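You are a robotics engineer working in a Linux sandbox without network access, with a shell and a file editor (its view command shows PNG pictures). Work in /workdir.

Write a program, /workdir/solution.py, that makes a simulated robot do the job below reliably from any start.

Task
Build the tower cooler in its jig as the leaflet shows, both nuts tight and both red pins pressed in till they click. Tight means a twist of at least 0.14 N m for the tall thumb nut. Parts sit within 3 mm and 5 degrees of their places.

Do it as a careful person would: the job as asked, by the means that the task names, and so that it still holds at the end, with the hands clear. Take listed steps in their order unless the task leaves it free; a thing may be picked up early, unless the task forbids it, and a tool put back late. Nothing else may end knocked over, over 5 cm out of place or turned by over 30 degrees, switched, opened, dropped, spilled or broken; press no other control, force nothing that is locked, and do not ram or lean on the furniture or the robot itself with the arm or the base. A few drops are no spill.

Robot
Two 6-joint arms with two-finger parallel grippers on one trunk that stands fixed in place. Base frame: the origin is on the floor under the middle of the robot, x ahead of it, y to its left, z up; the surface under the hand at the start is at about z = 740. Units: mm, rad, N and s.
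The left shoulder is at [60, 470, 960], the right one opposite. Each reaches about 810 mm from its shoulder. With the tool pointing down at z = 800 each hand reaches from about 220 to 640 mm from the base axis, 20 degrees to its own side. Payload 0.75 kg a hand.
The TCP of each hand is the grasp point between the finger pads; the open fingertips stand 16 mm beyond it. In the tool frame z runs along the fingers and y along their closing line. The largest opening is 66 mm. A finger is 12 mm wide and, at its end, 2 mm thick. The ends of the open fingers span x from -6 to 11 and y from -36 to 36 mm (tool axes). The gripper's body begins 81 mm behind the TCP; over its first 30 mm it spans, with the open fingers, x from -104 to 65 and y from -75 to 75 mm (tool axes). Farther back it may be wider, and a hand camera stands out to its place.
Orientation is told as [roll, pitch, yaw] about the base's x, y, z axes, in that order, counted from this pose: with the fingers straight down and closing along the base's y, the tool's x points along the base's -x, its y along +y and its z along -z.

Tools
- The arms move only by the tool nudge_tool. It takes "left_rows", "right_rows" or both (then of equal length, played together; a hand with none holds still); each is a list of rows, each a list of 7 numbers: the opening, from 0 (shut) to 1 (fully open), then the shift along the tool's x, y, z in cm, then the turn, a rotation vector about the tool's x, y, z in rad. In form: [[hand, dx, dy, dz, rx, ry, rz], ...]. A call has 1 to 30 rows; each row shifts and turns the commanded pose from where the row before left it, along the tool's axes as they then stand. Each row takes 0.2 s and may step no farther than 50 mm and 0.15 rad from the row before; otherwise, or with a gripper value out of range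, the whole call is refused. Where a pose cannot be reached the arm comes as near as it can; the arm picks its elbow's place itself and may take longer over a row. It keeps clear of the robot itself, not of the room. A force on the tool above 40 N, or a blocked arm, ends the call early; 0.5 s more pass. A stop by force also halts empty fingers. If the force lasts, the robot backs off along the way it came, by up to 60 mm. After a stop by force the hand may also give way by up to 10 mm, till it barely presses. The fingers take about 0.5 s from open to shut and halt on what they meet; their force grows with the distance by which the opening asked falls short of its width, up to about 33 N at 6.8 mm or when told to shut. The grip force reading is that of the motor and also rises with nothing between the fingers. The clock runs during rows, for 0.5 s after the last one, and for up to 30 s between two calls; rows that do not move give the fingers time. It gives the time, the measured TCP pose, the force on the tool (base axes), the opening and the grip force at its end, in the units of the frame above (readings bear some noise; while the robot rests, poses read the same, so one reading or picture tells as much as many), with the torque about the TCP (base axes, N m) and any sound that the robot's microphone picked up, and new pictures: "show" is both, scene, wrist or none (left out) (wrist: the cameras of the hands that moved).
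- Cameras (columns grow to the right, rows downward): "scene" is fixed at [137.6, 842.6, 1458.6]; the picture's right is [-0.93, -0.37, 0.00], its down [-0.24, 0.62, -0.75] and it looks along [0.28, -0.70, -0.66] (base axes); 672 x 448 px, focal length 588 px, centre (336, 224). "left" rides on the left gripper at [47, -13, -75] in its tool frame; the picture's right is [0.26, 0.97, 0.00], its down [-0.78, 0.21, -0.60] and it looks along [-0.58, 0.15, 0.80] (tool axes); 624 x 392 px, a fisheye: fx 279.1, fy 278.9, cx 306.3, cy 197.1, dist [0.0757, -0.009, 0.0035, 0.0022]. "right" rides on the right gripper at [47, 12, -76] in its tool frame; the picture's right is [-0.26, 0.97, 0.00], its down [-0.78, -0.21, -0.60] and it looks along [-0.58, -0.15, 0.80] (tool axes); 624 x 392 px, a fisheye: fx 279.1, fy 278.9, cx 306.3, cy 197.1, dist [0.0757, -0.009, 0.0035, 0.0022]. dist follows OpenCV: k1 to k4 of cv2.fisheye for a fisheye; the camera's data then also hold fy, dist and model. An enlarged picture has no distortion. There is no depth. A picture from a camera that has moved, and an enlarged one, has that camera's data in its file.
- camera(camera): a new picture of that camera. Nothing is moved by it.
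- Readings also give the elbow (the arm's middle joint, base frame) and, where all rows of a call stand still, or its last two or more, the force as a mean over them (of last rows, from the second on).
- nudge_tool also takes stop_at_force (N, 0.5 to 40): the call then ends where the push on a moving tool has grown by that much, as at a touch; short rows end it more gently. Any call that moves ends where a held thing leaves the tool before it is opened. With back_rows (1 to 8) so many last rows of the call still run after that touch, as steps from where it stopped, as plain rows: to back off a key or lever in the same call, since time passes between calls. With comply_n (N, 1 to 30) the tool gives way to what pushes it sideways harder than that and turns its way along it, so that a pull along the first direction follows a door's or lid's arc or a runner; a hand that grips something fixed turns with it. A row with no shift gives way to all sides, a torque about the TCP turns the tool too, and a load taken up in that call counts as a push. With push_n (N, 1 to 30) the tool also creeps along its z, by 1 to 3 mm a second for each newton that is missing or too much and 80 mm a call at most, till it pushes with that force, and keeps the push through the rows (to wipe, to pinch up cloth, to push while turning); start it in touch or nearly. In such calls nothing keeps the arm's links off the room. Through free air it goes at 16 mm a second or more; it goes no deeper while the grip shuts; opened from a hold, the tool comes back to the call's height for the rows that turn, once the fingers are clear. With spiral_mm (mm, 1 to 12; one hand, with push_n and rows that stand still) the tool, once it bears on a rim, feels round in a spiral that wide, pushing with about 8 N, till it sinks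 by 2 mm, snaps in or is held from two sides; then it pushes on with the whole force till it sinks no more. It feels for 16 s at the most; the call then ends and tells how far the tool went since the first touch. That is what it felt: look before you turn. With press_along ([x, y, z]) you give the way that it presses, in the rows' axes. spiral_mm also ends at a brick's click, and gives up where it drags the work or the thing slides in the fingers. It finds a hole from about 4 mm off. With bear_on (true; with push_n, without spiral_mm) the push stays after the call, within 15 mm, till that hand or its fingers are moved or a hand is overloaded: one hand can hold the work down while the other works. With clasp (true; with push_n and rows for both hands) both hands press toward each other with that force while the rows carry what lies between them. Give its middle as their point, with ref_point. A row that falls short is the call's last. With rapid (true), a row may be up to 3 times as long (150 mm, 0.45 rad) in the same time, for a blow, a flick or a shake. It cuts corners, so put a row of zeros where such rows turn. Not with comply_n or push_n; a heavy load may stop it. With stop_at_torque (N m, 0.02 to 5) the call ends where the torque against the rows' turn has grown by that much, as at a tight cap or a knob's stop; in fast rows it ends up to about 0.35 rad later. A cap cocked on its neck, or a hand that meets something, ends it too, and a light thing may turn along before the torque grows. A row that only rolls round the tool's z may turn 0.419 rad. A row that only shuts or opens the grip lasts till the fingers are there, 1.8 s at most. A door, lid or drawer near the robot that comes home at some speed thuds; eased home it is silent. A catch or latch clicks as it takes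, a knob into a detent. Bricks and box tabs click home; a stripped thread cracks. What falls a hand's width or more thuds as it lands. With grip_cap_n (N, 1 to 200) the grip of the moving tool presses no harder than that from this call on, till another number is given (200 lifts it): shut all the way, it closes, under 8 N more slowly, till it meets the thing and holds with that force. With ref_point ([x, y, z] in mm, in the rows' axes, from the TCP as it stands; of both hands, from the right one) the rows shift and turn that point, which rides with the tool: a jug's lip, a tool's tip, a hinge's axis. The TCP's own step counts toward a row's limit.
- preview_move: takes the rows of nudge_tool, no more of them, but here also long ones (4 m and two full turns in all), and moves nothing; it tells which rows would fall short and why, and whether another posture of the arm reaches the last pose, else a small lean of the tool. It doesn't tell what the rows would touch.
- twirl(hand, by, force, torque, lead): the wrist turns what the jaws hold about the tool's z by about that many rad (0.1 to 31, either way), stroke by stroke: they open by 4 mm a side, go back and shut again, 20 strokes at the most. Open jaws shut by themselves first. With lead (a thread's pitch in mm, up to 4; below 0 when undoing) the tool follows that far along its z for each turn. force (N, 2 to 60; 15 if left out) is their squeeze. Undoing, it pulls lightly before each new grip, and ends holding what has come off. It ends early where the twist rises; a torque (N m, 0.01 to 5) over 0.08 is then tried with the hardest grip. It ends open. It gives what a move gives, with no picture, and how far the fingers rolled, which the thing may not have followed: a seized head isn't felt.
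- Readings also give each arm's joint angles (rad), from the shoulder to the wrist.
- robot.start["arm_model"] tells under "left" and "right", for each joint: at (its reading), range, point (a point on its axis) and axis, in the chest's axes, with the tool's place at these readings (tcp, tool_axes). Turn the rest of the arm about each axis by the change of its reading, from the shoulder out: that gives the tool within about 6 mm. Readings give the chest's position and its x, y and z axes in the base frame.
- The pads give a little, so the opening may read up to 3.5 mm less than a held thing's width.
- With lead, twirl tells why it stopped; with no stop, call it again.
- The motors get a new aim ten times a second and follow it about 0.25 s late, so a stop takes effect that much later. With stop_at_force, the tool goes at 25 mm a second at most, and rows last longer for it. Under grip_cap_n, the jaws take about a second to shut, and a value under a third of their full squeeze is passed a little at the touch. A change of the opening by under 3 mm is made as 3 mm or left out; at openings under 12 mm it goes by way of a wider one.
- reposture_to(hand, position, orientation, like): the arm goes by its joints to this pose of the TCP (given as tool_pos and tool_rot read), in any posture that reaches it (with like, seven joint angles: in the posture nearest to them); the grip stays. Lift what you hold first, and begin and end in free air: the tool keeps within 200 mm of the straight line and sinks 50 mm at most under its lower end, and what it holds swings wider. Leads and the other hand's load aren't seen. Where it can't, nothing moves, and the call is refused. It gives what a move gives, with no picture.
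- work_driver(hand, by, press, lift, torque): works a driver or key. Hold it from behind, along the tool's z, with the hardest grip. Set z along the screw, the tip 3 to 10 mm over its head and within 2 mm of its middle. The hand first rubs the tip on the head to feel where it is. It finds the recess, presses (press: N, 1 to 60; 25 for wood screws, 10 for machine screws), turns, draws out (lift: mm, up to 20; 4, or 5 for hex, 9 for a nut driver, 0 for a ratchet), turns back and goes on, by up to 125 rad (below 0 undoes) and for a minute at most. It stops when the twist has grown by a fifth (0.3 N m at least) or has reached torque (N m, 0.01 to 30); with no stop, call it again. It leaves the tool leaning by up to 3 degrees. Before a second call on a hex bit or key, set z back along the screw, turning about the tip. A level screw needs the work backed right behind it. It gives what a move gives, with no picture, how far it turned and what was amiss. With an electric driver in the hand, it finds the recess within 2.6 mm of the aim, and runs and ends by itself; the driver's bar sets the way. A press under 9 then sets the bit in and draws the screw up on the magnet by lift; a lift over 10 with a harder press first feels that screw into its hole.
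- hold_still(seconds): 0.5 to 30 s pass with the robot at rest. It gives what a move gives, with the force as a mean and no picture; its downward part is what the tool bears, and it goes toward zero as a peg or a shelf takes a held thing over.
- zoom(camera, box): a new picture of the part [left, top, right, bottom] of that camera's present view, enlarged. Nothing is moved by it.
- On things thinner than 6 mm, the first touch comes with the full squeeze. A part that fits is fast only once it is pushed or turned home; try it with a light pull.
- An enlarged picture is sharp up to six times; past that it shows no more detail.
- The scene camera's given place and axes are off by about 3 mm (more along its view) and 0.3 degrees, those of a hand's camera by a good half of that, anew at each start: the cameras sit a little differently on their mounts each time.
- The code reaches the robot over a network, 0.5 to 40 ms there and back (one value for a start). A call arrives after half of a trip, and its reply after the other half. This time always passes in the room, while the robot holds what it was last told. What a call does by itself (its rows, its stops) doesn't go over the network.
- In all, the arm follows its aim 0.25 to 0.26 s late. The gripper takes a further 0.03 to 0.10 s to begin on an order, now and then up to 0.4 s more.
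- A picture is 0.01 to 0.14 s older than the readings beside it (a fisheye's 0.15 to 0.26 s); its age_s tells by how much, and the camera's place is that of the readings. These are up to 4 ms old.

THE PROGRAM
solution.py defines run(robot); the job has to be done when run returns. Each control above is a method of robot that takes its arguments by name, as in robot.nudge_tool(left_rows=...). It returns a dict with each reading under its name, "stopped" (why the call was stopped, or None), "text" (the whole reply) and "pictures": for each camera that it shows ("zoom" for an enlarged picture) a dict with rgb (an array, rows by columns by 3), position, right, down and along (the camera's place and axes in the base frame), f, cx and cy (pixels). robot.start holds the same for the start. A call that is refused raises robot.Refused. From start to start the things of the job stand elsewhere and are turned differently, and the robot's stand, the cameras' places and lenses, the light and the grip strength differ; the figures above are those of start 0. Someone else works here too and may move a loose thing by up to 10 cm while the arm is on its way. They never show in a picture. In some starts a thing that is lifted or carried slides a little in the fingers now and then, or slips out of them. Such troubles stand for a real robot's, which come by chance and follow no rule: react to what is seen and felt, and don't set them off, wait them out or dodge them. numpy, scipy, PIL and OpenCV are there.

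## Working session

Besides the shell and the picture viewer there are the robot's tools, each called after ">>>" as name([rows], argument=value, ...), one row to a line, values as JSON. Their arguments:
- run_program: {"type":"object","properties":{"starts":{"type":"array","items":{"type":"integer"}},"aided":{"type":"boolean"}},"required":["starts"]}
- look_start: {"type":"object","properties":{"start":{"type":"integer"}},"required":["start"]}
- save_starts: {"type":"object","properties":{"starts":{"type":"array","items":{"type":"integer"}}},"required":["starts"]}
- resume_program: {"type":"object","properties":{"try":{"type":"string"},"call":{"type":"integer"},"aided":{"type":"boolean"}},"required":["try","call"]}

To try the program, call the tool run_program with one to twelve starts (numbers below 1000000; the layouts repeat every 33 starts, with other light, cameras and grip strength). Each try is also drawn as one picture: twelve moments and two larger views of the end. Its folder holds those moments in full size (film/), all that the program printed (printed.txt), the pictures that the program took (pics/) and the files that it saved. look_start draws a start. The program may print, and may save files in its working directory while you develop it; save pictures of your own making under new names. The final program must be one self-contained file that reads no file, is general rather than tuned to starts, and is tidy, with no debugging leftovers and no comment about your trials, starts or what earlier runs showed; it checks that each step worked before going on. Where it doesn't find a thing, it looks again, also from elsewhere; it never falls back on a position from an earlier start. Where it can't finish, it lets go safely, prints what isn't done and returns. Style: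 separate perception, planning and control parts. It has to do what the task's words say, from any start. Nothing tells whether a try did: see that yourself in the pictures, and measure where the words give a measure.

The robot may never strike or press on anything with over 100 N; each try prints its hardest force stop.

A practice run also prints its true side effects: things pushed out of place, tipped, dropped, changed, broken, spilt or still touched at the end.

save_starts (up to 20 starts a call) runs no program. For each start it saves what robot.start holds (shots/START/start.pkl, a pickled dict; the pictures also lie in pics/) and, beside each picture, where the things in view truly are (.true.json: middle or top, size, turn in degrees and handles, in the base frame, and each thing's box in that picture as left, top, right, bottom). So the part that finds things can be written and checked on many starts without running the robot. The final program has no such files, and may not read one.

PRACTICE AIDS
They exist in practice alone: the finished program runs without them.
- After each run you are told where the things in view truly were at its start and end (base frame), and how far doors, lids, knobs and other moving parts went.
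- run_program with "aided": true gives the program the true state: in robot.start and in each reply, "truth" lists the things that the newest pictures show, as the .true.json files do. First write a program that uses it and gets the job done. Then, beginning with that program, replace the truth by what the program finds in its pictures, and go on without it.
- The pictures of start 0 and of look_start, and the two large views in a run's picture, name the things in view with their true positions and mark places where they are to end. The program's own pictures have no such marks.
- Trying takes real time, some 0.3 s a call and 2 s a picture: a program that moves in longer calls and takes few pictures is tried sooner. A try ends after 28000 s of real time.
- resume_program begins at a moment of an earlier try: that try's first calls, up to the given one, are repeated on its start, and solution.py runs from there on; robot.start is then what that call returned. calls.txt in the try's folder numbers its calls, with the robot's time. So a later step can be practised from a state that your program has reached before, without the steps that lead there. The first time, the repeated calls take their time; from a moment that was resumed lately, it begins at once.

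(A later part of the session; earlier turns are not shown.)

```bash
            debug("  at", offset, np.degrees(gap(self.jig.T @ target, thing.where())[3:]), arm.reply[arm.name + "_force"], arm.hand.width)
            return offset[2]

        chain, room = arm.chain, Room(self.world)
        lowest = next((h for h in np.arange(0, seat.short, 2.0)
                       if room.clearance(chain, chain.joints(tool(h)), arm.hand.width + 8, 3) > 1.5), seat.short)
        arm.line(tool(seat.entry + 14))
        arm.line(tool(seat.entry + 7), 50, rest=1)
        self.measure(arm, thing, seat)
        arm.settle(tool(seat.entry + 4), 0.5, 0.6, 2, thing.T[:3, 3], 8)
        aim, stride, searches = seat.entry + 4, 13, 0
        while True:
            aim = max(aim - stride, lowest - 5 * (lowest == 0))
            arm.line(tool(aim), 35)
            debug("aim", round(aim, 1))
            now = height()
            while now > max(aim + 4.5, lowest + 2):
                if searches == 3:
                    arm.line(tool(seat.entry + 14), 60)
                    return False
                searches += 1
                aim = now - 9
                wide = 1.2 * searches + 0.6
                turn = np.linspace(0, 4 * np.pi, 17)
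                size = wide * np.sin(np.linspace(0, np.pi, 17)) ** 0.5
                arm.send([arm.command_for(chain.joints(tool(aim, r * np.cos(a), r * np.sin(a), rad(0.5 * r) * np.sin(1.5 * a))) - arm.hand.error())
                          for a, r in zip(turn, np.nan_to_num(size))])
                debug("searched", searches, round(aim, 1))
                now = height()
            if now < lowest + 2 or aim < lowest - 4:
                return True
            stride = 20

    def seat_part(self, arm, thing, seat):
        target = self.line_up(arm, thing, seat)
        for _ in range(3):
            if self.insert(arm, thing, seat, target):
                break
        else:
            raise Mishap(f"the {thing.kind} would not go into its seat")
        self.measure(arm, thing, seat)
        debug("before release", show(gap(self.jig.T @ target, thing.where())))
        self.release(arm, thing, target, spread(0.5, 0.7), self.jig, 35)
        view = arm.look(thing.middle(), max(thing.shape.radius + 20, 70))
        self.see_jig(view)
        fit = self.world.observe(view, thing)
        debug("seated fit", round(fit.score, 2), fit.samples, show(gap(target, thing.T)))
        debug_view(self.world, view, "seated")
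        self.built.append(thing)

    # ------------------------------------------------------------------ steps

    def loose(self, kind):
        return [thing for thing in self.world.all(kind) if thing not in self.built]

    def choose(self, seat):
        """The part, the move, and whether that move leads straight to the seat."""
        things = self.loose(seat.kind)
        options = [(thing, *self.planner.moves(thing, seat, self.jig.T @ seat.T)) for thing in things]
        direct = min(((move.cost, k) for k, (_, move, _) in enumerate(options) if move), default=(np.inf, 0))
        if direct[0] > 9:
            for thing, _, by_relay in options:
                move = by_relay()
                if move and move.cost + 3 < direct[0]:
                    return thing, move, False
        if not np.isfinite(direct[0]):
            raise Stuck(f"the {seat.kind} is out of reach")
        return *options[direct[1]][:2], True

    def fit_part(self, seat):
        for _ in range(10):
            try:
                self.scout.seek(seat.kind, len([thing for thing in self.built if thing.kind is seat.kind]) + 1)
                thing, move, direct = self.choose(seat)
                debug("MOVE", thing.kind, thing.middle(), move.hand.name, "direct" if direct else "relay", round(move.cost, 1), "lean", np.degrees(lean_of(thing.where() @ move.grip.T)).round())
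                arm = self.scout.call(move.hand)
                self.pick(arm, thing, move.grip)
                if direct:
                    return self.seat_part(arm, thing, seat)
                self.lay_down(arm, thing, [move.target])
            except Misplaced as trouble:
                thing = trouble.args[0]
                print(f"the {thing.kind} is not where it was")
                self.world.forget(thing)
                self.scout.seek(thing.kind, len(self.world.all(thing.kind)) + 1, thing.middle() * (1, 1, 0) + (0, 0, TABLE), True)
        raise Stuck(f"the {seat.kind} could not be fitted")

    def build(self):
        self.scout.survey()
        self.jig = self.world.all(JIG)[0]
        while self.to_do:
            self.fit_part(self.to_do[0])
            self.to_do.pop(0)


class Misplaced(Mishap):
    """A thing is not where it was thought to be."""
E
cat > dev/x_dbg.py <<'E'
import pickle, time, os, sys, traceback
np.set_printoptions(precision=2,suppress=True,linewidth=200)
_LOG=[None]; _ST=dict(calls=0,t=0.0,views=0,job=None,t0=time.time())
def debug(*a):
    if _LOG[0] is None: _LOG[0]=open('log.txt','w',buffering=1)
    print('[%d %.0f]'%(_ST['calls'],_ST['t']),*a,file=_LOG[0])
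def show(d): return np.r_[d[:3],np.degrees(d[3:])].round(1)
def debug_view(world,v,tag):
    im=(255*(v.rgb/255.)**.7).astype('u1')
    for t in world.things:
        if t.kind is LEAFLET or (isinstance(t.parent,Hand) and t.parent is not v.hand): continue
        T=world.expect(v,t)[0]
        m=carry(T,t.shape.middle)
        if m[2]<0 or np.abs(v.pixels(m)-312).max()>312+t.shape.radius*v.f/max(m[2],20): continue
        P,uv,n,_=edge_samples(v,t.shape,T,world.in_front(v,t.shape,T,(t,)),count=500,pitch=5)
        for x,y in uv.round().astype(int): im[y:y+2,x:x+1]=(0,255,0) if t.parent is v.hand else (255,0,255)
    cv2.putText(im,'%d %s'%(_ST['calls'],tag),(4,16),0,.6,(255,255,0),2)
    os.makedirs('ov',exist_ok=True); _ST['views']+=1
    cv2.imwrite('ov/%04d_%s%d.jpg'%(_ST['calls'],tag,_ST['views']%10),im[...,::-1],[1,92])
class Spy:
    def __init__(self,robot): self.r=robot; self.start=robot.start; self.Refused=robot.Refused
    def __getattr__(self,name):
        def call(**k):
            out=getattr(self.r,name)(**k); _ST['calls']+=1; _ST['t']=out.get('t',_ST['t']); _ST['last']=out
            extra={a:b for a,b in out.items() if not a.startswith(('left_','right_','chest')) and a not in('t','text','pictures','truth','stopped')}
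            if extra: debug('EXTRA',name,extra)
            if out.get('stopped'): debug('STOPPED',name,out['stopped'])
            return out
        return call
_KINDS={k.name:k for k in FIXTURES+PARTS}
class _P(pickle.Pickler):
    def persistent_id(self,o):
        if isinstance(o,Spy): return ('robot',)
        if isinstance(o,Kind): return ('kind',o.name)
        if isinstance(o,type) and o.__name__ in globals() and globals()[o.__name__] is o and o.__module__==Kind.__module__: return ('class',o.__name__)
        for k in _KINDS.values():
            if o is k.shape: return ('shape',k.name)
    def reducer_override(self,o):
        c=type(o)
        if not isinstance(o,type) and c.__module__==Kind.__module__ and c is not Kind and hasattr(o,'__dict__') and not callable(o):
            return object.__new__,(c,),o.__dict__
        return NotImplemented
def save_state(job,name):
    for a in job.arms: a.reply={k:v for k,v in a.reply.items() if k not in('pictures','truth','arm_model')}
    with open(name,'wb') as f: _P(f).dump((job,_ST['calls']))
def load_state(name,robot):
    class U(pickle.Unpickler):
        def persistent_load(self,p): return robot if p[0]=='robot' else _KINDS[p[1]] if p[0]=='kind' else _KINDS[p[1]].shape if p[0]=='shape' else globals()[p[1]]
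    job,_ST['calls']=U(open(name,'rb')).load()
    return job
def checkpoint(job):
    n=19-len(job.to_do); save_state(job,'ck_%02d.pkl'%n); debug('CHECKPOINT',n,'call',_ST['calls'],'cpu %.0f'%time.process_time(),'wall %.0f'%(time.time()-_ST['t0']))
E
cat > dev/x_run1.py <<'E'
def run(robot):
    robot=Spy(robot); job=Job(robot)
    try:
        job.scout.survey(); job.jig=job.world.all(JIG)[0]
        for h in job.world.hands: debug(h.name,np.degrees(h.offset.value),show(gap(h.given_mount,h.mount.T)))
        while job.to_do:
            checkpoint(job)
            if job.to_do[0].kind is NUT: break
            job.fit_part(job.to_do[0]); job.to_do.pop(0)
    except Exception:
        debug(traceback.format_exc()); print(traceback.format_exc()[-300:])
E
cd dev && python3 build.py x_dbg.py x_run1.py && cat > t3.py <<'E'
# offline planner test on true layouts
from t2 import *
def layout(s):
    S=pickle.load(open(f'../shots/{s}/start.pkl','rb')); w=World(S); T=truth(s)
    p=[t for t in T if 'pipe' in t['name']][1]['centre']; z=np.zeros((6,6))
    jig=w.put(Thing(JIG,None),shift(p[0]-71,p[1]+200,740),z); rack=w.put(Thing(RACK,None),shift(p[0]-1,p[1],740),z)
    w.put(Thing(BLOCK,None),shift(p[0]+25,p[1]-155,740),z); w.put(Thing(LEAFLET,None),shift(jig.T[0,3]+228,jig.T[1,3],740),z)
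    for x in RACK_PLACES: w.put(Thing(PIPE,None),shift(x,0,4),z,rack)
    for t in T:
        k=NAMES[t['name']]
        if k is PIPE: continue
        yaw=rad(t['yaw']+90); W=pose(rot_z(yaw))@k.rests[0]; W[:2,3]+=t['centre'][:2]-carry(W,k.shape.middle)[:2]; W[2,3]+=740
        w.put(Thing(k,None),W,z)
    tm=TableMap(); P=tm.points; tm.bare=(P[...,0]>jig.T[0,3]-240)&(P[...,0]<900)&(abs(P[...,1]-jig.T[1,3])<550)
    return w,jig,tm
if __name__=='__main__':
  for s in map(int,sys.argv[1:]):
    w,jig,tm=layout(s); pl=Planner(w,tm); built=[]; out=[]; t0=time.time()
    for seat in leaflet_steps():
        things=[t for t in w.all(seat.kind) if t not in built]
        if not things: continue
        res=[]
        for t in things:
            m,r=pl.moves(t,seat,jig.T@seat.T); res.append((m.cost if m else np.inf,t,m,r))
        c,t,m,r=min(res,key=lambda x:x[0]); tag=''
        if c>9:
            m2=r()
            if m2 and m2.cost+3<c: m,tag=m2,'R'
        out.append(f"{seat.kind.name[:3]}:{tag}{m.hand.name[0]}{m.cost:.0f}" if m else f"{seat.kind.name[:3]}:NONE")
        if seat.kind is NUT and len(w.all(NUT))==1 and seat.T[0,3]>0: continue
        w.put(t,seat.T,np.zeros((6,6)),jig); built.append(t)
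    print(s,jig.T[:2,3],' '.join(out),'%.1fs'%(time.time()-t0))
E
python3 t3.py $(seq 0 19)
```

```text
2022 lines
0 [460.  50.] bas:r4 hea:r3 hea:r2 hea:r2 bri:r2 thu:Rr4 thu:Rr3 cop:l0 cop:l0 alu:l0 alu:l0 alu:l0 alu:l0 alu:NONE cov:l1 fan:r4 fan:r4 2.4s
1 [ 460. -100.] bas:r0 hea:r0 hea:r0 hea:r0 bri:r0 thu:r3 thu:r3 cop:r1 cop:l6 alu:l5 alu:l5 alu:l6 alu:NONE alu:NONE cov:l6 fan:r0 fan:r3 0.4s
2 [460. -50.] bas:r1 hea:r0 hea:r0 hea:r0 bri:r0 thu:r4 thu:r3 cop:r1 cop:l3 alu:r0 alu:l2 alu:l3 alu:l3 alu:r7 cov:l3 fan:r1 fan:r8 0.4s
3 [410. 100.] bas:r4 hea:r5 hea:r4 hea:r4 bri:l2 thu:r7 thu:r6 cop:l0 cop:l0 alu:l0 alu:l0 alu:l0 alu:l0 alu:l0 cov:NONE fan:l0 fan:r2 0.6s
4 [ 460. -100.] bas:r0 hea:r0 hea:r0 hea:r0 bri:r0 thu:r3 thu:r3 cop:r1 cop:Rl0 alu:r0 alu:l5 alu:l5 alu:l5 alu:r5 cov:l6 fan:r0 fan:r1 0.7s
5 [460.   0.] bas:r2 hea:r1 hea:r1 hea:r0 bri:r1 thu:r7 thu:r4 cop:l1 cop:l1 alu:l1 alu:l1 alu:r1 alu:l2 alu:NONE cov:l2 fan:r2 fan:r1 0.4s
6 [460.   0.] bas:l2 hea:r1 hea:r1 hea:r0 bri:r1 thu:r7 thu:r5 cop:l1 cop:l1 alu:l1 alu:l1 alu:l1 alu:l1 alu:l1 cov:NONE fan:r2 fan:r0 0.6s
7 [410.   0.] bas:r1 hea:r0 hea:r0 hea:r0 bri:r0 thu:r5 thu:r5 cop:l0 cop:l0 alu:l0 alu:l0 alu:l0 alu:l0 alu:l0 cov:l1 fan:r1 fan:r1 0.3s
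8 [ 510. -150.] bas:r0 hea:r0 hea:r0 hea:r0 bri:r0 thu:Rr4 thu:Rr3 cop:r0 cop:NONE alu:r4 alu:Rl0 alu:Rl1 alu:Rl1 alu:Rl5 cov:Rl6 fan:r0 fan:r0 2.9s
9 [410. -50.] bas:r0 hea:r0 hea:r0 hea:r0 bri:r0 thu:Rr3 thu:Rr3 cop:l1 cop:l2 alu:l1 alu:l1 alu:l1 alu:l1 alu:l1 cov:l2 fan:r0 fan:r1 2.3s
10 [460.   0.] bas:r2 hea:r1 hea:r1 hea:r0 bri:r1 thu:r6 thu:r3 cop:l1 cop:l1 alu:l1 alu:l1 alu:l1 alu:l1 alu:r3 cov:l2 fan:r2 fan:r1 0.6s
11 [460. -50.] bas:r1 hea:r0 hea:r0 hea:r0 bri:r0 thu:r3 thu:r3 cop:r0 cop:l3 alu:l2 alu:l3 alu:l3 alu:l3 alu:NONE cov:l3 fan:r1 fan:Rr2 0.4s
12 [410.   0.] bas:r1 hea:r0 hea:r0 hea:r0 bri:r0 thu:r8 thu:r8 cop:l0 cop:l1 alu:l0 alu:l0 alu:l0 alu:r0 alu:l1 cov:NONE fan:r1 fan:r0 0.6s
13 [460.   0.] bas:r2 hea:r1 hea:r1 hea:r0 bri:NONE thu:r6 thu:r3 cop:r1 cop:l1 alu:l1 alu:l1 alu:l1 alu:l1 alu:r2 cov:l2 fan:r2 fan:r0 0.5s
14 [ 460. -100.] bas:r0 hea:r0 hea:r0 hea:r0 bri:r0 thu:r5 thu:r5 cop:r0 cop:l5 alu:r0 alu:r3 alu:l5 alu:l5 alu:r5 cov:l6 fan:r0 fan:r0 0.4s
15 [460. -50.] bas:r1 hea:r0 hea:r0 hea:r0 bri:r0 thu:r4 thu:r3 cop:l3 cop:l3 alu:l3 alu:l3 alu:l3 alu:l3 alu:NONE cov:l3 fan:r1 fan:r0 0.6s
16 [510.   0.] bas:r4 hea:r2 hea:r2 hea:r1 bri:l3 thu:NONE thu:r3 cop:l3 cop:l3 alu:l3 alu:l3 alu:r3 alu:l3 alu:l4 cov:l3 fan:r5 fan:r2 1.6s
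17 [460. 150.] bas:Rr3 hea:l3 hea:l6 hea:NONE bri:l0 thu:Rr3 thu:r5 cop:l0 cop:l0 alu:l0 alu:l0 alu:l0 alu:l4 alu:NONE cov:l0 fan:l6 fan:Rr0 1.3s
18 [460.  50.] bas:r4 hea:r3 hea:r2 hea:r2 bri:r5 thu:Rr8 thu:Rr7 cop:l0 cop:l1 alu:l0 alu:l0 alu:l0 alu:l0 alu:l1 cov:l1 fan:r5 fan:r2 2.9s
19 [410.   0.] bas:r1 hea:r0 hea:r0 hea:r0 bri:r0 thu:r3 thu:r3 cop:l0 cop:l0 alu:l0 alu:l0 alu:l0 alu:l0 alu:l2 cov:l1 fan:r1 fan:r0 0.3s
```

```bash
cd /workdir; ls; ls src dev runs; wc -l src/*.py dev/*.py; cat dev/build.py dev/x_dbg.py dev/x_run1.py
```

```text
dev
pics
runs
shots
solution.py
src
start0
v
dev:
build.py
fit_al.pkl
fit_base.pkl
fit_block.pkl
fit_bridge.pkl
fit_cover.pkl
fit_cu.pkl
fit_fan.pkl
fit_jig.pkl
fit_nut.pkl
fit_rack.pkl
kin0.py
kinfit.py
lib.py
m2.py
meas.py
mont.py
ortho.py
shapefit.py
shapes0.py
stitch.py
t1.py
t2.py
t3.py
vw.py
x_dbg.py
x_fric.py
x_run1.py
x_survey.py

runs:
002_start0
003_start0
004_start0
005_start0
005_start1
005_start7
006_start1
006_start16
006_start17
006_start3
006_start5
006_start8
007_start1

src:
a_geometry.py
b_parts.py
c_kinematics.py
d_edges.py
e_world.py
e_x_find.py
f_plan.py
g_arm.py
h_scout.py
i_job.py
   235 src/a_geometry.py
   211 src/b_parts.py
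    76 src/c_kinematics.py
   165 src/d_edges.py
   194 src/e_world.py
   275 src/e_x_find.py
   266 src/f_plan.py
   146 src/g_arm.py
   146 src/h_scout.py
   241 src/i_job.py
     7 dev/build.py
    39 dev/kin0.py
    44 dev/kinfit.py
    37 dev/lib.py
    36 dev/m2.py
    15 dev/meas.py
    24 dev/mont.py
    21 dev/ortho.py
    70 dev/shapefit.py
    81 dev/shapes0.py
    22 dev/stitch.py
     8 dev/t1.py
    23 dev/t2.py
    32 dev/t3.py
    19 dev/vw.py
    52 dev/x_dbg.py
    22 dev/x_fric.py
    11 dev/x_run1.py
    48 dev/x_survey.py
  2566 total
"""build.py [driver.py]: concatenate src/*.py (and a dev driver) into solution.py"""
import glob, sys
text = ''.join(open(f).read() for f in sorted(glob.glob('/workdir/src/*.py')))
for f in sys.argv[1:]: text += '\n\n' + open('/workdir/dev/' + f).read()
compile(text, 'solution.py', 'exec')
open('/workdir/solution.py', 'w').write(text)
print(len(text.splitlines()), 'lines')
import pickle, time, os, sys, traceback
np.set_printoptions(precision=2,suppress=True,linewidth=200)
_LOG=[None]; _ST=dict(calls=0,t=0.0,views=0,job=None,t0=time.time())
def debug(*a):
    if _LOG[0] is None: _LOG[0]=open('log.txt','w',buffering=1)
    print('[%d %.0f]'%(_ST['calls'],_ST['t']),*a,file=_LOG[0])
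def show(d): return np.r_[d[:3],np.degrees(d[3:])].round(1)
def debug_view(world,v,tag):
    im=(255*(v.rgb/255.)**.7).astype('u1')
    for t in world.things:
        if t.kind is LEAFLET or (isinstance(t.parent,Hand) and t.parent is not v.hand): continue
        T=world.expect(v,t)[0]
        m=carry(T,t.shape.middle)
        if m[2]<0 or np.abs(v.pixels(m)-312).max()>312+t.shape.radius*v.f/max(m[2],20): continue
        P,uv,n,_=edge_samples(v,t.shape,T,world.in_front(v,t.shape,T,(t,)),count=500,pitch=5)
        for x,y in uv.round().astype(int): im[y:y+2,x:x+1]=(0,255,0) if t.parent is v.hand else (255,0,255)
    cv2.putText(im,'%d %s'%(_ST['calls'],tag),(4,16),0,.6,(255,255,0),2)
    os.makedirs('ov',exist_ok=True); _ST['views']+=1
    cv2.imwrite('ov/%04d_%s%d.jpg'%(_ST['calls'],tag,_ST['views']%10),im[...,::-1],[1,92])
class Spy:
    def __init__(self,robot): self.r=robot; self.start=robot.start; self.Refused=robot.Refused
    def __getattr__(self,name):
        def call(**k):
            out=getattr(self.r,name)(**k); _ST['calls']+=1; _ST['t']=out.get('t',_ST['t']); _ST['last']=out
            extra={a:b for a,b in out.items() if not a.startswith(('left_','right_','chest')) and a not in('t','text','pictures','truth','stopped')}
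            if extra: debug('EXTRA',name,extra)
            if out.get('stopped'): debug('STOPPED',name,out['stopped'])
            return out
        return call
_KINDS={k.name:k for k in FIXTURES+PARTS}
class _P(pickle.Pickler):
    def persistent_id(self,o):
        if isinstance(o,Spy): return ('robot',)
        if isinstance(o,Kind): return ('kind',o.name)
        if isinstance(o,type) and o.__name__ in globals() and globals()[o.__name__] is o and o.__module__==Kind.__module__: return ('class',o.__name__)
        for k in _KINDS.values():
            if o is k.shape: return ('shape',k.name)
    def reducer_override(self,o):
        c=type(o)
        if not isinstance(o,type) and c.__module__==Kind.__module__ and c is not Kind and hasattr(o,'__dict__') and not callable(o):
            return object.__new__,(c,),o.__dict__
        return NotImplemented
def save_state(job,name):
    for a in job.arms: a.reply={k:v for k,v in a.reply.items() if k not in('pictures','truth','arm_model')}
    with open(name,'wb') as f: _P(f).dump((job,_ST['calls']))
def load_state(name,robot):
    class U(pickle.Unpickler):
        def persistent_load(self,p): return robot if p[0]=='robot' else _KINDS[p[1]] if p[0]=='kind' else _KINDS[p[1]].shape if p[0]=='shape' else globals()[p[1]]
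    job,_ST['calls']=U(open(name,'rb')).load()
    return job
def checkpoint(job):
    n=19-len(job.to_do); save_state(job,'ck_%02d.pkl'%n); debug('CHECKPOINT',n,'call',_ST['calls'],'cpu %.0f'%time.process_time(),'wall %.0f'%(time.time()-_ST['t0']))
def run(robot):
    robot=Spy(robot); job=Job(robot)
    try:
        job.scout.survey(); job.jig=job.world.all(JIG)[0]
        for h in job.world.hands: debug(h.name,np.degrees(h.offset.value),show(gap(h.given_mount,h.mount.T)))
        while job.to_do:
            checkpoint(job)
            if job.to_do[0].kind is NUT: break
            job.fit_part(job.to_do[0]); job.to_do.pop(0)
    except Exception:
        debug(traceback.format_exc()); print(traceback.format_exc()[-300:])
```

```bash
cd /workdir; cat src/a_geometry.py src/b_parts.py
```

```text
import itertools

import cv2
import numpy as np
from scipy.spatial import ConvexHull
from scipy.spatial.transform import Rotation

cv2.setNumThreads(1)

# =====================================================================================
# Geometry (mm, rad; a pose is a 4 x 4 matrix)
# =====================================================================================

TABLE = 740.0
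UP = np.array([0.0, 0.0, 1.0])
rad = np.radians


def rot_x(a):
    c, s = np.cos(a), np.sin(a)
    return np.array([[1.0, 0, 0], [0, c, -s], [0, s, c]])


def rot_y(a):
    c, s = np.cos(a), np.sin(a)
    return np.array([[c, 0, s], [0, 1.0, 0], [-s, 0, c]])


def rot_z(a):
    c, s = np.cos(a), np.sin(a)
    return np.array([[c, -s, 0], [s, c, 0], [0, 0, 1.0]])


def rot_vec(v):
    return cv2.Rodrigues(np.asarray(v, float))[0]


def vec_of(R):
    return Rotation.from_matrix(R).as_rotvec()


def pose(R=None, p=(0, 0, 0)):
    T = np.eye(4)
    if R is not None:
        T[:3, :3] = R
    T[:3, 3] = p
    return T


def shift(x=0.0, y=0.0, z=0.0):
    return pose(None, (x, y, z))


def inv(T):
    return pose(T[:3, :3].T, -T[:3, :3].T @ T[:3, 3])


def carry(T, points):
    return np.asarray(points) @ T[:3, :3].T + T[:3, 3]


def step(v):
    """The pose of a small step: a shift and a rotation vector."""
    return pose(rot_vec(v[3:]), v[:3])


def gap(A, B):
    """The step, in A's axes, that leads from A to B."""
    D = inv(A) @ B
    return np.r_[D[:3, 3], vec_of(D[:3, :3])]


def blend(A, B, t):
    return A @ step(gap(A, B) * t)


def skew(v):
    return np.array([[0, -v[2], v[1]], [v[2], 0, -v[0]], [-v[1], v[0], 0]])


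def adjoint(T):
    """Turns a step told in T's own axes into one told in the axes that T is given in."""
    R = T[:3, :3]
    return np.block([[R, skew(T[:3, 3]) @ R], [np.zeros((3, 3)), R]])


def norm(v):
    return float(np.sqrt(np.dot(v, v)))


def unit(v):
    return np.asarray(v, float) / (np.linalg.norm(v, axis=-1, keepdims=True) + 1e-12)


def wrap(a):
    return (a + np.pi) % (2 * np.pi) - np.pi


def across(axis):
    """Two unit vectors at right angles to the axis and to each other."""
    u = unit(np.cross(axis, (1.0, 0, 0) if abs(axis[0]) < 0.9 else (0, 1.0, 0)))
    return u, np.cross(axis, u)


def spread(shift_mm, turn_deg):
    """The covariance of a step with these standard deviations."""
    return np.diag(np.r_[np.ones(3) * shift_mm, rad(np.ones(3) * turn_deg)] ** 2)


def patch(a, b, c, pitch):
    """Points on a triangle, no farther apart than the pitch."""
    a, b, c = min(((a, b, c), (b, c, a), (c, a, b)), key=lambda t: norm(t[2] - t[1]))
    along, over = (np.linspace(0, 1, int(length / pitch) + 2) for length in (max(norm(b - a), norm(c - a)), norm(c - b)))
    return (a + along[:, None, None] * (b - a + over[:, None] * (c - b))).reshape(-1, 3)


class Shape:
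    """A rigid body: convex solids that hide and block, and the outlines that a camera sees."""

    FACES = 14

    def __init__(self):
        self.hulls, self.lines, self.rods = [], [], []

    def hull(self, points):
        self.hulls.append(np.asarray(points, float))
        return self

    def line(self, *points):
        self.lines += [(a, b) for a, b in zip(points, points[1:])]
        return self

    def prism(self, outline, axis, lo, hi, open_below=False, drawn=True):
        """A convex outline pushed along an axis; open_below leaves out its lowest edges."""
        a, b = (np.insert(np.array(outline, float), axis, v, axis=1) for v in (lo, hi))
        floor = min(a[:, 2].min(), b[:, 2].min())
        for p, q in zip(np.r_[a, b, a], np.r_[np.roll(a, 1, 0), np.roll(b, 1, 0), b]):
            if drawn and not (open_below and max(p[2], q[2]) < floor + 1e-6):
                self.line(p, q)
        return self.hull(np.r_[a, b])

    def box(self, x, y, z, **how):
        """Each extent is a pair of limits, or a half width about the middle."""
        x, y, z = ((-v, v) if np.isscalar(v) else v for v in (x, y, z))
        return self.prism([(x[0], y[0]), (x[1], y[0]), (x[1], y[1]), (x[0], y[1])], 2, *z, **how)

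    def ring(self, centre, radius, axis=(0, 0, 1.0), sides=16):
        u, v = across(unit(axis))
        a = np.linspace(0, 2 * np.pi, sides + 1)[:, None]
        radius = radius / np.cos(np.pi / sides)
        return self.line(*(np.array(centre) + radius * (np.cos(a) * u + np.sin(a) * v)))

    def rod(self, a, b, radius, end_radius=None):
        """A cylinder or cone, whose outline depends on the view."""
        a, b = np.array(a, float), np.array(b, float)
        end_radius = radius if end_radius is None else end_radius
        self.rods.append(np.r_[a, b, radius, end_radius])
        u, v = across(unit(b - a))
        t = np.linspace(0, 2 * np.pi, 12, endpoint=False)[:, None]
        ring = np.cos(t) * u + np.sin(t) * v
        return self.hull(np.r_[a + radius * ring, b + end_radius * ring])

    def add(self, other, T):
        """Take over another shape's solids and outlines, placed at T."""
        self.hulls += [carry(T, h) for h in other.hulls]
        self.lines += [(carry(T, a), carry(T, b)) for a, b in other.lines]
        self.rods += [np.r_[carry(T, r[:3]), carry(T, r[3:6]), r[6:]] for r in other.rods]
        return self

    def done(self, pitch=3.5):
        """Work out the face planes, the bounds and a cloud of points on the surface."""
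        self.segments = np.array(self.lines, float).reshape(-1, 2, 3)
        self.planes = np.tile([0, 0, 0, -1e4], (len(self.hulls), self.FACES, 1)).astype(float)
        cloud = []
        for planes, corners in zip(self.planes, self.hulls):
            hull = ConvexHull(corners)
            faces = hull.equations[np.unique(hull.equations.round(2) + 0.0, axis=0, return_index=True)[1]]
            planes[:len(faces)] = faces[:self.FACES]
            cloud += [patch(*triangle, 0.8 * pitch) for triangle in corners[hull.simplices]]
        cloud = np.concatenate(self.hulls + cloud)
        self.cloud = cloud[np.unique((cloud / pitch).round() @ (1, 1e3, 1e6), return_index=True)[1]]
        self.corners = np.concatenate(self.hulls)
        self.lows = np.array([h.min(0) for h in self.hulls])
        self.highs = np.array([h.max(0) for h in self.hulls])
        self.middle = (self.lows.min(0) + self.highs.max(0)) / 2
        self.radius = float(np.linalg.norm(self.corners - self.middle, axis=1).max())
        return self

    def outline(self, eye):
        """All straight pieces of edges and of the rods' contours, seen from the eye."""
        if not self.rods:
            return self.segments
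        rods = np.array(self.rods)
        a, b = rods[:, :3], rods[:, 3:6]
        axis = unit(b - a)
        to_eye = eye - a - axis * ((eye - a) * axis).sum(1, keepdims=True)
        away = np.linalg.norm(to_eye, axis=1, keepdims=True) + 1e-9
        taper = (rods[:, 7:] - rods[:, 6:7]) / np.linalg.norm(b - a, axis=1, keepdims=True)
        c = np.clip((rods[:, 6:7] + taper * ((eye - a) * axis).sum(1, keepdims=True)) / away, -1, 1)
        sides = [(c * to_eye + s * np.sqrt(1 - c * c) * np.cross(axis, to_eye)) / away for s in (1, -1)]
        pieces = [np.stack([a + rods[:, 6:7] * n, b + rods[:, 7:] * n], 1) for n in sides]
        return np.concatenate([self.segments, *pieces])

    def hides(self, eye, points, margin=-0.2):
        """Which of the points the solids, grown by the margin, hide from the eye."""
        hidden = np.zeros(len(points), bool)
        rays = points - eye
        rays[np.abs(rays) < 1e-6] = 1e-6
        t0 = (self.lows[:, None] - margin - eye) / rays
        t1 = (self.highs[:, None] + margin - eye) / rays
        enter, leave = np.minimum(t0, t1).max(2), np.maximum(t0, t1).min(2)
        solid, ray = np.nonzero((enter < leave) & (enter < 1) & (leave > 0))
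        if len(ray):
            planes = self.planes[solid]
            height = planes[..., :3] @ eye + planes[..., 3] - margin
            slope = np.einsum("ijk,ik->ij", planes[..., :3], rays[ray])
            slope[np.abs(slope) < 1e-9] = 1e-9
            t = -height / slope
            enter = np.where(slope < 0, t, 0).max(1)
            leave = np.where(slope > 0, t, 1).min(1)
            hidden[ray[np.maximum(enter, 0) < np.minimum(leave, 1)]] = True
        return hidden

    def distance(self, points, limit):
        """About the least distance of the points from the solids, up to the limit."""
        points = points[((points > self.lows.min(0) - limit) & (points < self.highs.max(0) + limit)).all(1)]
        near = ((points > self.lows[:, None] - limit) & (points < self.highs[:, None] + limit)).all(2)
        solid, point = np.nonzero(near)
        if not len(point):
            return limit
        planes = self.planes[solid]
        heights = np.einsum("ijk,ik->ij", planes[..., :3], points[point]) + planes[..., 3]
        boxed = np.maximum(self.lows[solid] - points[point], points[point] - self.highs[solid])
        outside = np.where(boxed.max(1) > 0, np.linalg.norm(np.maximum(boxed, 0), axis=1), -np.inf)
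        return min(limit, float(np.maximum(heights.max(1), outside).min()))


# =====================================================================================
# The things of the job: their shapes, where they can be gripped and where they belong
# =====================================================================================

def twice(half):
    return Shape().add(half, pose()).add(half, pose(rot_z(np.pi)))


def comb(shape, slots, half_slot, half_length, y, z, bevel=(0.0, 0.0)):
    """Teeth along x, with slots between them whose mouths are bevelled."""
    sides = [-half_length, *(x + s * half_slot for x in slots for s in (-1, 1)), half_length]
    for a, b in zip(sides[::2], sides[1::2]):
        left = [(a + bevel[0], z[1]), (a, z[1] - bevel[1])] if a > -half_length and bevel[0] else [(a, z[1])]
        right = [(b, z[1] - bevel[1]), (b - bevel[0], z[1])] if b < half_length and bevel[0] else [(b, z[1])]
        shape.prism([(a, z[0]), (b, z[0]), *right, *left], 1, *y)
    return shape


PIPE_PLACES = (-16.0, 0.0, 16.0)
RACK_PLACES = (-37.0, 0.0, 37.0)
LEG, STUD, PEG, PIPE_LENGTH = 32.0, 56.0, 17.0, 109.0
PACK_HEIGHT, JIG_TOP = 9.0, 46.0


def jig_shape():
    half = Shape().prism([(66.2, 5.6), (76.1, 5.6), (76.1, 14.8), (69, 14.8), (66.2, 7.3)], 1, -16, 16)
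    half.prism([(35.5, 5.6), (42.1, 5.6), (42.1, JIG_TOP), (37.1, JIG_TOP), (35.5, 41.6)], 0, -27, 27)
    comb(half, PIPE_PLACES, 3.25, 27, (20.5, 35.5), (5.6, JIG_TOP), (1.7, 2.9))
    return twice(half.box(11.6, (55, 76.7), (0, 1.3), open_below=True)).box(80, 55.1, (0.5, 5.5))


def rack_shape():
    half = comb(Shape().box(46.8, (35.6, 42), (4, 35.7)), RACK_PLACES, 4.0, 46.8, (20.5, 35.6), (4, 35.7))
    return twice(half.box(11.6, (45, 66.7), (0, 1.3), open_below=True)).box(49.8, 45, (0, 4))


def block_shape():
    half = Shape().box(11.6, (38.8, 60.5), (0, 1.3), open_below=True).ring((0, 21.4, 15.5), 3.0)
    return twice(half).box(12.5, 38.8, (0, 15.5))


def leaflet_shape():
    """The origin is the middle of the board's foot; it leans back along x."""
    board = Shape().box((0, 3), 215, (0, 380))
    return Shape().add(board, pose(rot_y(rad(28.5)))).box((0, 200), 215, (0, 3), drawn=False)


def base_shape():
    half = Shape().box((25.3, 66), 11.6, (0, 3.5)).rod((STUD, 0, 3.5), (STUD, 0, 30), 2.75).ring((STUD, 0, 31), 2.1)
    for y in (20, -20):
        half.line((0, y, 0), (25.3, y, 0), (25.3, y, 9.2))
    block = twice(half).box(25.3, 20, (0, 9.2), drawn=False)
    return comb(block, PIPE_PLACES, 3.1, 25.3, (-20, 20), (9.2, 14.2), (1.0, 2.8))


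def pipe_shape():
    bend = [(0, LEG - 11.2 * (1 - np.sin(a)), 14.2 - 11.2 * np.cos(a)) for a in np.linspace(0, np.pi / 2, 4)]
    half, path = Shape(), [(0, 0, 3), *bend, (0, LEG, 101.2)]
    for a, b in zip(path, path[1:]):
        half.rod(a, b, 2.85)
    return twice(half.rod(path[-1], (0, LEG, PIPE_LENGTH), 2.85, 0.8))


def bridge_shape():
    half = Shape().box((46, 66), 11.9, (0, 10.6)).ring((STUD, 0, 15.5), 3.55)
    return twice(half).box(66, 14.8, (10.6, 15.5)).box(20.9, 14, (15.5, 35.7))


def nut_shape():
    shape = Shape().rod((0, 0, 0), (0, 0, 19.3), 6.8).rod((0, 0, 20), (0, 0, 32.3), 10.8)
    for z, radius in ((0, 6.8), (0, 3.2), (20, 10.8), (32.3, 10.8), (33, 3.2)):
        shape.ring((0, 0, z), radius)
    return shape


def plate_shape(height, hole):
    shape = Shape().box(25, 45, (0, height))
    for x, y in itertools.product(PIPE_PLACES, (-LEG, LEG)):
        shape.ring((x, y, height), hole)
    return shape


def cover_shape():
    half = Shape().ring((PEG, 0, 8), 2.85)
    for y in (-15, 15):
        half.rod((PEG, y, 8), (PEG, y, 13), 2.45).rod((PEG, y, 13), (PEG, y, 16), 2.45, 1.0)
    return plate_shape(8.0, 3.55).add(twice(half), pose())


def fan_shape():
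    """The lip points along -x."""
    shape = Shape().box(7.4, 30, (0, 60.3)).box((-25.9, 7.4), 22.3, (60.6, 63.7)).box((0.5, 7.4), 14, (63.7, 81.5))
    for y in (-15.1, 0, 15.1):
        shape.ring((-16.5, y, 63.7), 2.9)
    return shape.ring((-7.4, 0, 30), 28.2, (1, 0, 0), 32).ring((7.4, 0, 30), 28.2, (1, 0, 0), 32)


def pin_shape():
    shape = Shape().rod((0, 0, 0), (0, 0, 4), 1.0, 2.4).rod((0, 0, 4), (0, 0, 11), 2.4).rod((0, 0, 12), (0, 0, 25), 7.5)
    return shape.ring((0, 0, 12), 7.5).ring((0, 0, 25), 7.5)


FINGER_TIP, FULL_OPENING = 16.0, 66.0


def finger_shape():
    """The finger on the tool's +y side, shut."""
    tip = [(x, y, FINGER_TIP) for x in (-5.5, 5.5) for y in (0, 2)]
    root = [(x, y, -44) for x in (-23, 23) for y in (2.5, 21)]
    knuckle = [(x, y, z) for x in (-23, 31) for y in (2.5, 22) for z in (-44, -58)]
    return Shape().hull(tip + root).hull(knuckle).box(20, (2.5, 22), (-72, -58), drawn=False)


def palm_shape():
    """The rest of the gripper: rail, camera, bracket and wrist."""
    shape = Shape().box((-22, 27), 75, (-100, -72)).box((20, 68), 24, (-96, -68)).box((-106, 0), 24, (-150, -98))
    return shape.rod((0, 0, -100), (0, 0, -135), 30).rod((0, 0, -135), (0, 0, -235), 42)


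FINGERS = [finger_shape().done(), Shape().add(finger_shape(), np.diag([1.0, -1, 1, 1])).done()]
PALM = palm_shape().done()
FOREARM = Shape().rod((0, 0, 0), (0, 0, 300), 40).done()


def fingers_at(opening):
    return [(finger, shift(y=side * opening / 2)) for finger, side in zip(FINGERS, (1, -1))]


class Grip:
    """The tool's pose in a part's axes, the width between the pads, and how little it is liked."""

    def __init__(self, T, width, cost):
        self.T, self.width, self.cost = T, width, cost


def grips(spot, closing, width, leans, bite=0.0, cost=0.0, down=(0, 0, -1.0)):
    """Grips that lean by these degrees about the closing line.

    The fingertips end `bite` beyond the spot; without one, their lower corners are level with it."""
    found, closing, down = [], np.array(closing, float), np.array(down, float)
    for lean in rad(np.array(leans, float)):
        z = rot_vec(closing * lean) @ down
        tip = spot + (bite * z if bite else -5.5 * abs(np.sin(lean)) * down)
        for y in (closing, -closing):
            found.append(Grip(pose(np.c_[np.cross(y, z), y, z], tip - FINGER_TIP * z), width, cost))
    return found


class Kind:
    """`turns` counts the turns about z that leave the shape as it was; `rests` are its poses on a table."""

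    def __init__(self, name, shape, count=1, turns=2, rests=(pose(),), holds=(), pitch=3.5):
        self.name, self.shape, self.count, self.rests, self.grips = name, shape.done(pitch), count, rests, holds
        self.twins = np.array([pose(rot_z(2 * np.pi * k / turns)) for k in range(turns)])
        self.round = turns > 2

    def __repr__(self):
        return self.name


def lying(height, tilt=90.0):
    return pose(rot_y(rad(tilt)), (0, 0, height))


X_LINE, Y_LINE = (1, 0, 0), (0, 1, 0)
LEANS = (0, -7, 7, -14, 14, -21, 21, -28, 28, -35, 35, -42, 42)
PLATE_GRIPS = [g for y in (0, -12, 12) for g in grips((0, y, 1.2), X_LINE, 50, LEANS, cost=abs(y) / 8)]

JIG = Kind("jig", jig_shape())
RACK = Kind("pipe rack", rack_shape())
BLOCK = Kind("pin block", block_shape())
LEAFLET = Kind("leaflet", leaflet_shape(), turns=1, pitch=12)
BASE = Kind("base", base_shape(), holds=[
    g for y in (0, -6, 6, -11, 11) for g in grips((0, y, 5.5), X_LINE, 50.6, LEANS, cost=abs(y) / 8)])
PIPE = Kind("heat pipe", pipe_shape(), 3, rests=(lying(2.85),), holds=grips((0, LEG, 90), Y_LINE, 6, LEANS, bite=10))
BRIDGE = Kind("bridge", bridge_shape(), holds=[
    g for z in (22, 27) for g in grips((0, 0, z), X_LINE, 42, LEANS, cost=(z - 22) / 8)])
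NUT = Kind("thumb nut", nut_shape(), 2, 24, (lying(6.7, 78.5),), grips((0, 0, 26.5), Y_LINE, 22, range(0, 91, 5), bite=5))
COPPER_PACK = Kind("copper pack", plate_shape(8.4, 3.35), 2, holds=PLATE_GRIPS)
ALUMINIUM_PACK = Kind("aluminium pack", plate_shape(8.4, 3.35), 5, holds=PLATE_GRIPS)
COVER = Kind("cover", cover_shape(), holds=PLATE_GRIPS)
FAN = Kind("fan", fan_shape(), 2, 1, holds=grips((4, 0, 66.5), X_LINE, 7, LEANS) + grips((4, 0, 66.5), Y_LINE, 28, LEANS, cost=1))
PIN = Kind("red pin", pin_shape(), 2, 24, (lying(7.5),), grips((0, 0, 19), Y_LINE, 15, range(0, 91, 5), bite=3))
FIXTURES = (JIG, RACK, BLOCK, LEAFLET)
PLATES = (COPPER_PACK, ALUMINIUM_PACK, COVER)
PARTS = (BASE, PIPE, BRIDGE, NUT, *PLATES, FAN, PIN)


class Seat:
    """Where a part belongs in the jig.

    It first meets its guides `entry` above that, and may be let go `short` above it, to slide home."""

    def __init__(self, kind, x, z, entry, short=0.0, yaw=0.0, aside=0.0):
        self.kind, self.T, self.entry, self.short, self.aside = kind, pose(rot_z(yaw), (x, 0, z)), entry, short, aside


def leaflet_steps():
    """The seats in the leaflet's order."""
    pipe_foot = 15.2
    tips, cover = pipe_foot + PIPE_LENGTH, JIG_TOP + 7 * PACK_HEIGHT
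    plates = [COPPER_PACK] * 2 + [ALUMINIUM_PACK] * 5 + [COVER]
    return [Seat(BASE, 0, 6, JIG_TOP - 6, 6),
            *(Seat(PIPE, x, pipe_foot, JIG_TOP - pipe_foot, 6) for x in PIPE_PLACES[::-1]),
            Seat(BRIDGE, 0, 10.5, 26.5, 14),
            *(Seat(NUT, x, 26, 11) for x in (STUD, -STUD)),
            *(Seat(kind, 0, z, tips - z, min(20, cover - z)) for kind, z in zip(plates, JIG_TOP + PACK_HEIGHT * np.arange(8))),
            *(Seat(FAN, side * (PEG + 16.5), cover + 8 - 60.6, 8, yaw=yaw, aside=side * 5) for side, yaw in ((1, 0), (-1, np.pi))),
            *(Seat(PIN, side * PEG, cover, 11) for side in (1, -1))]
```

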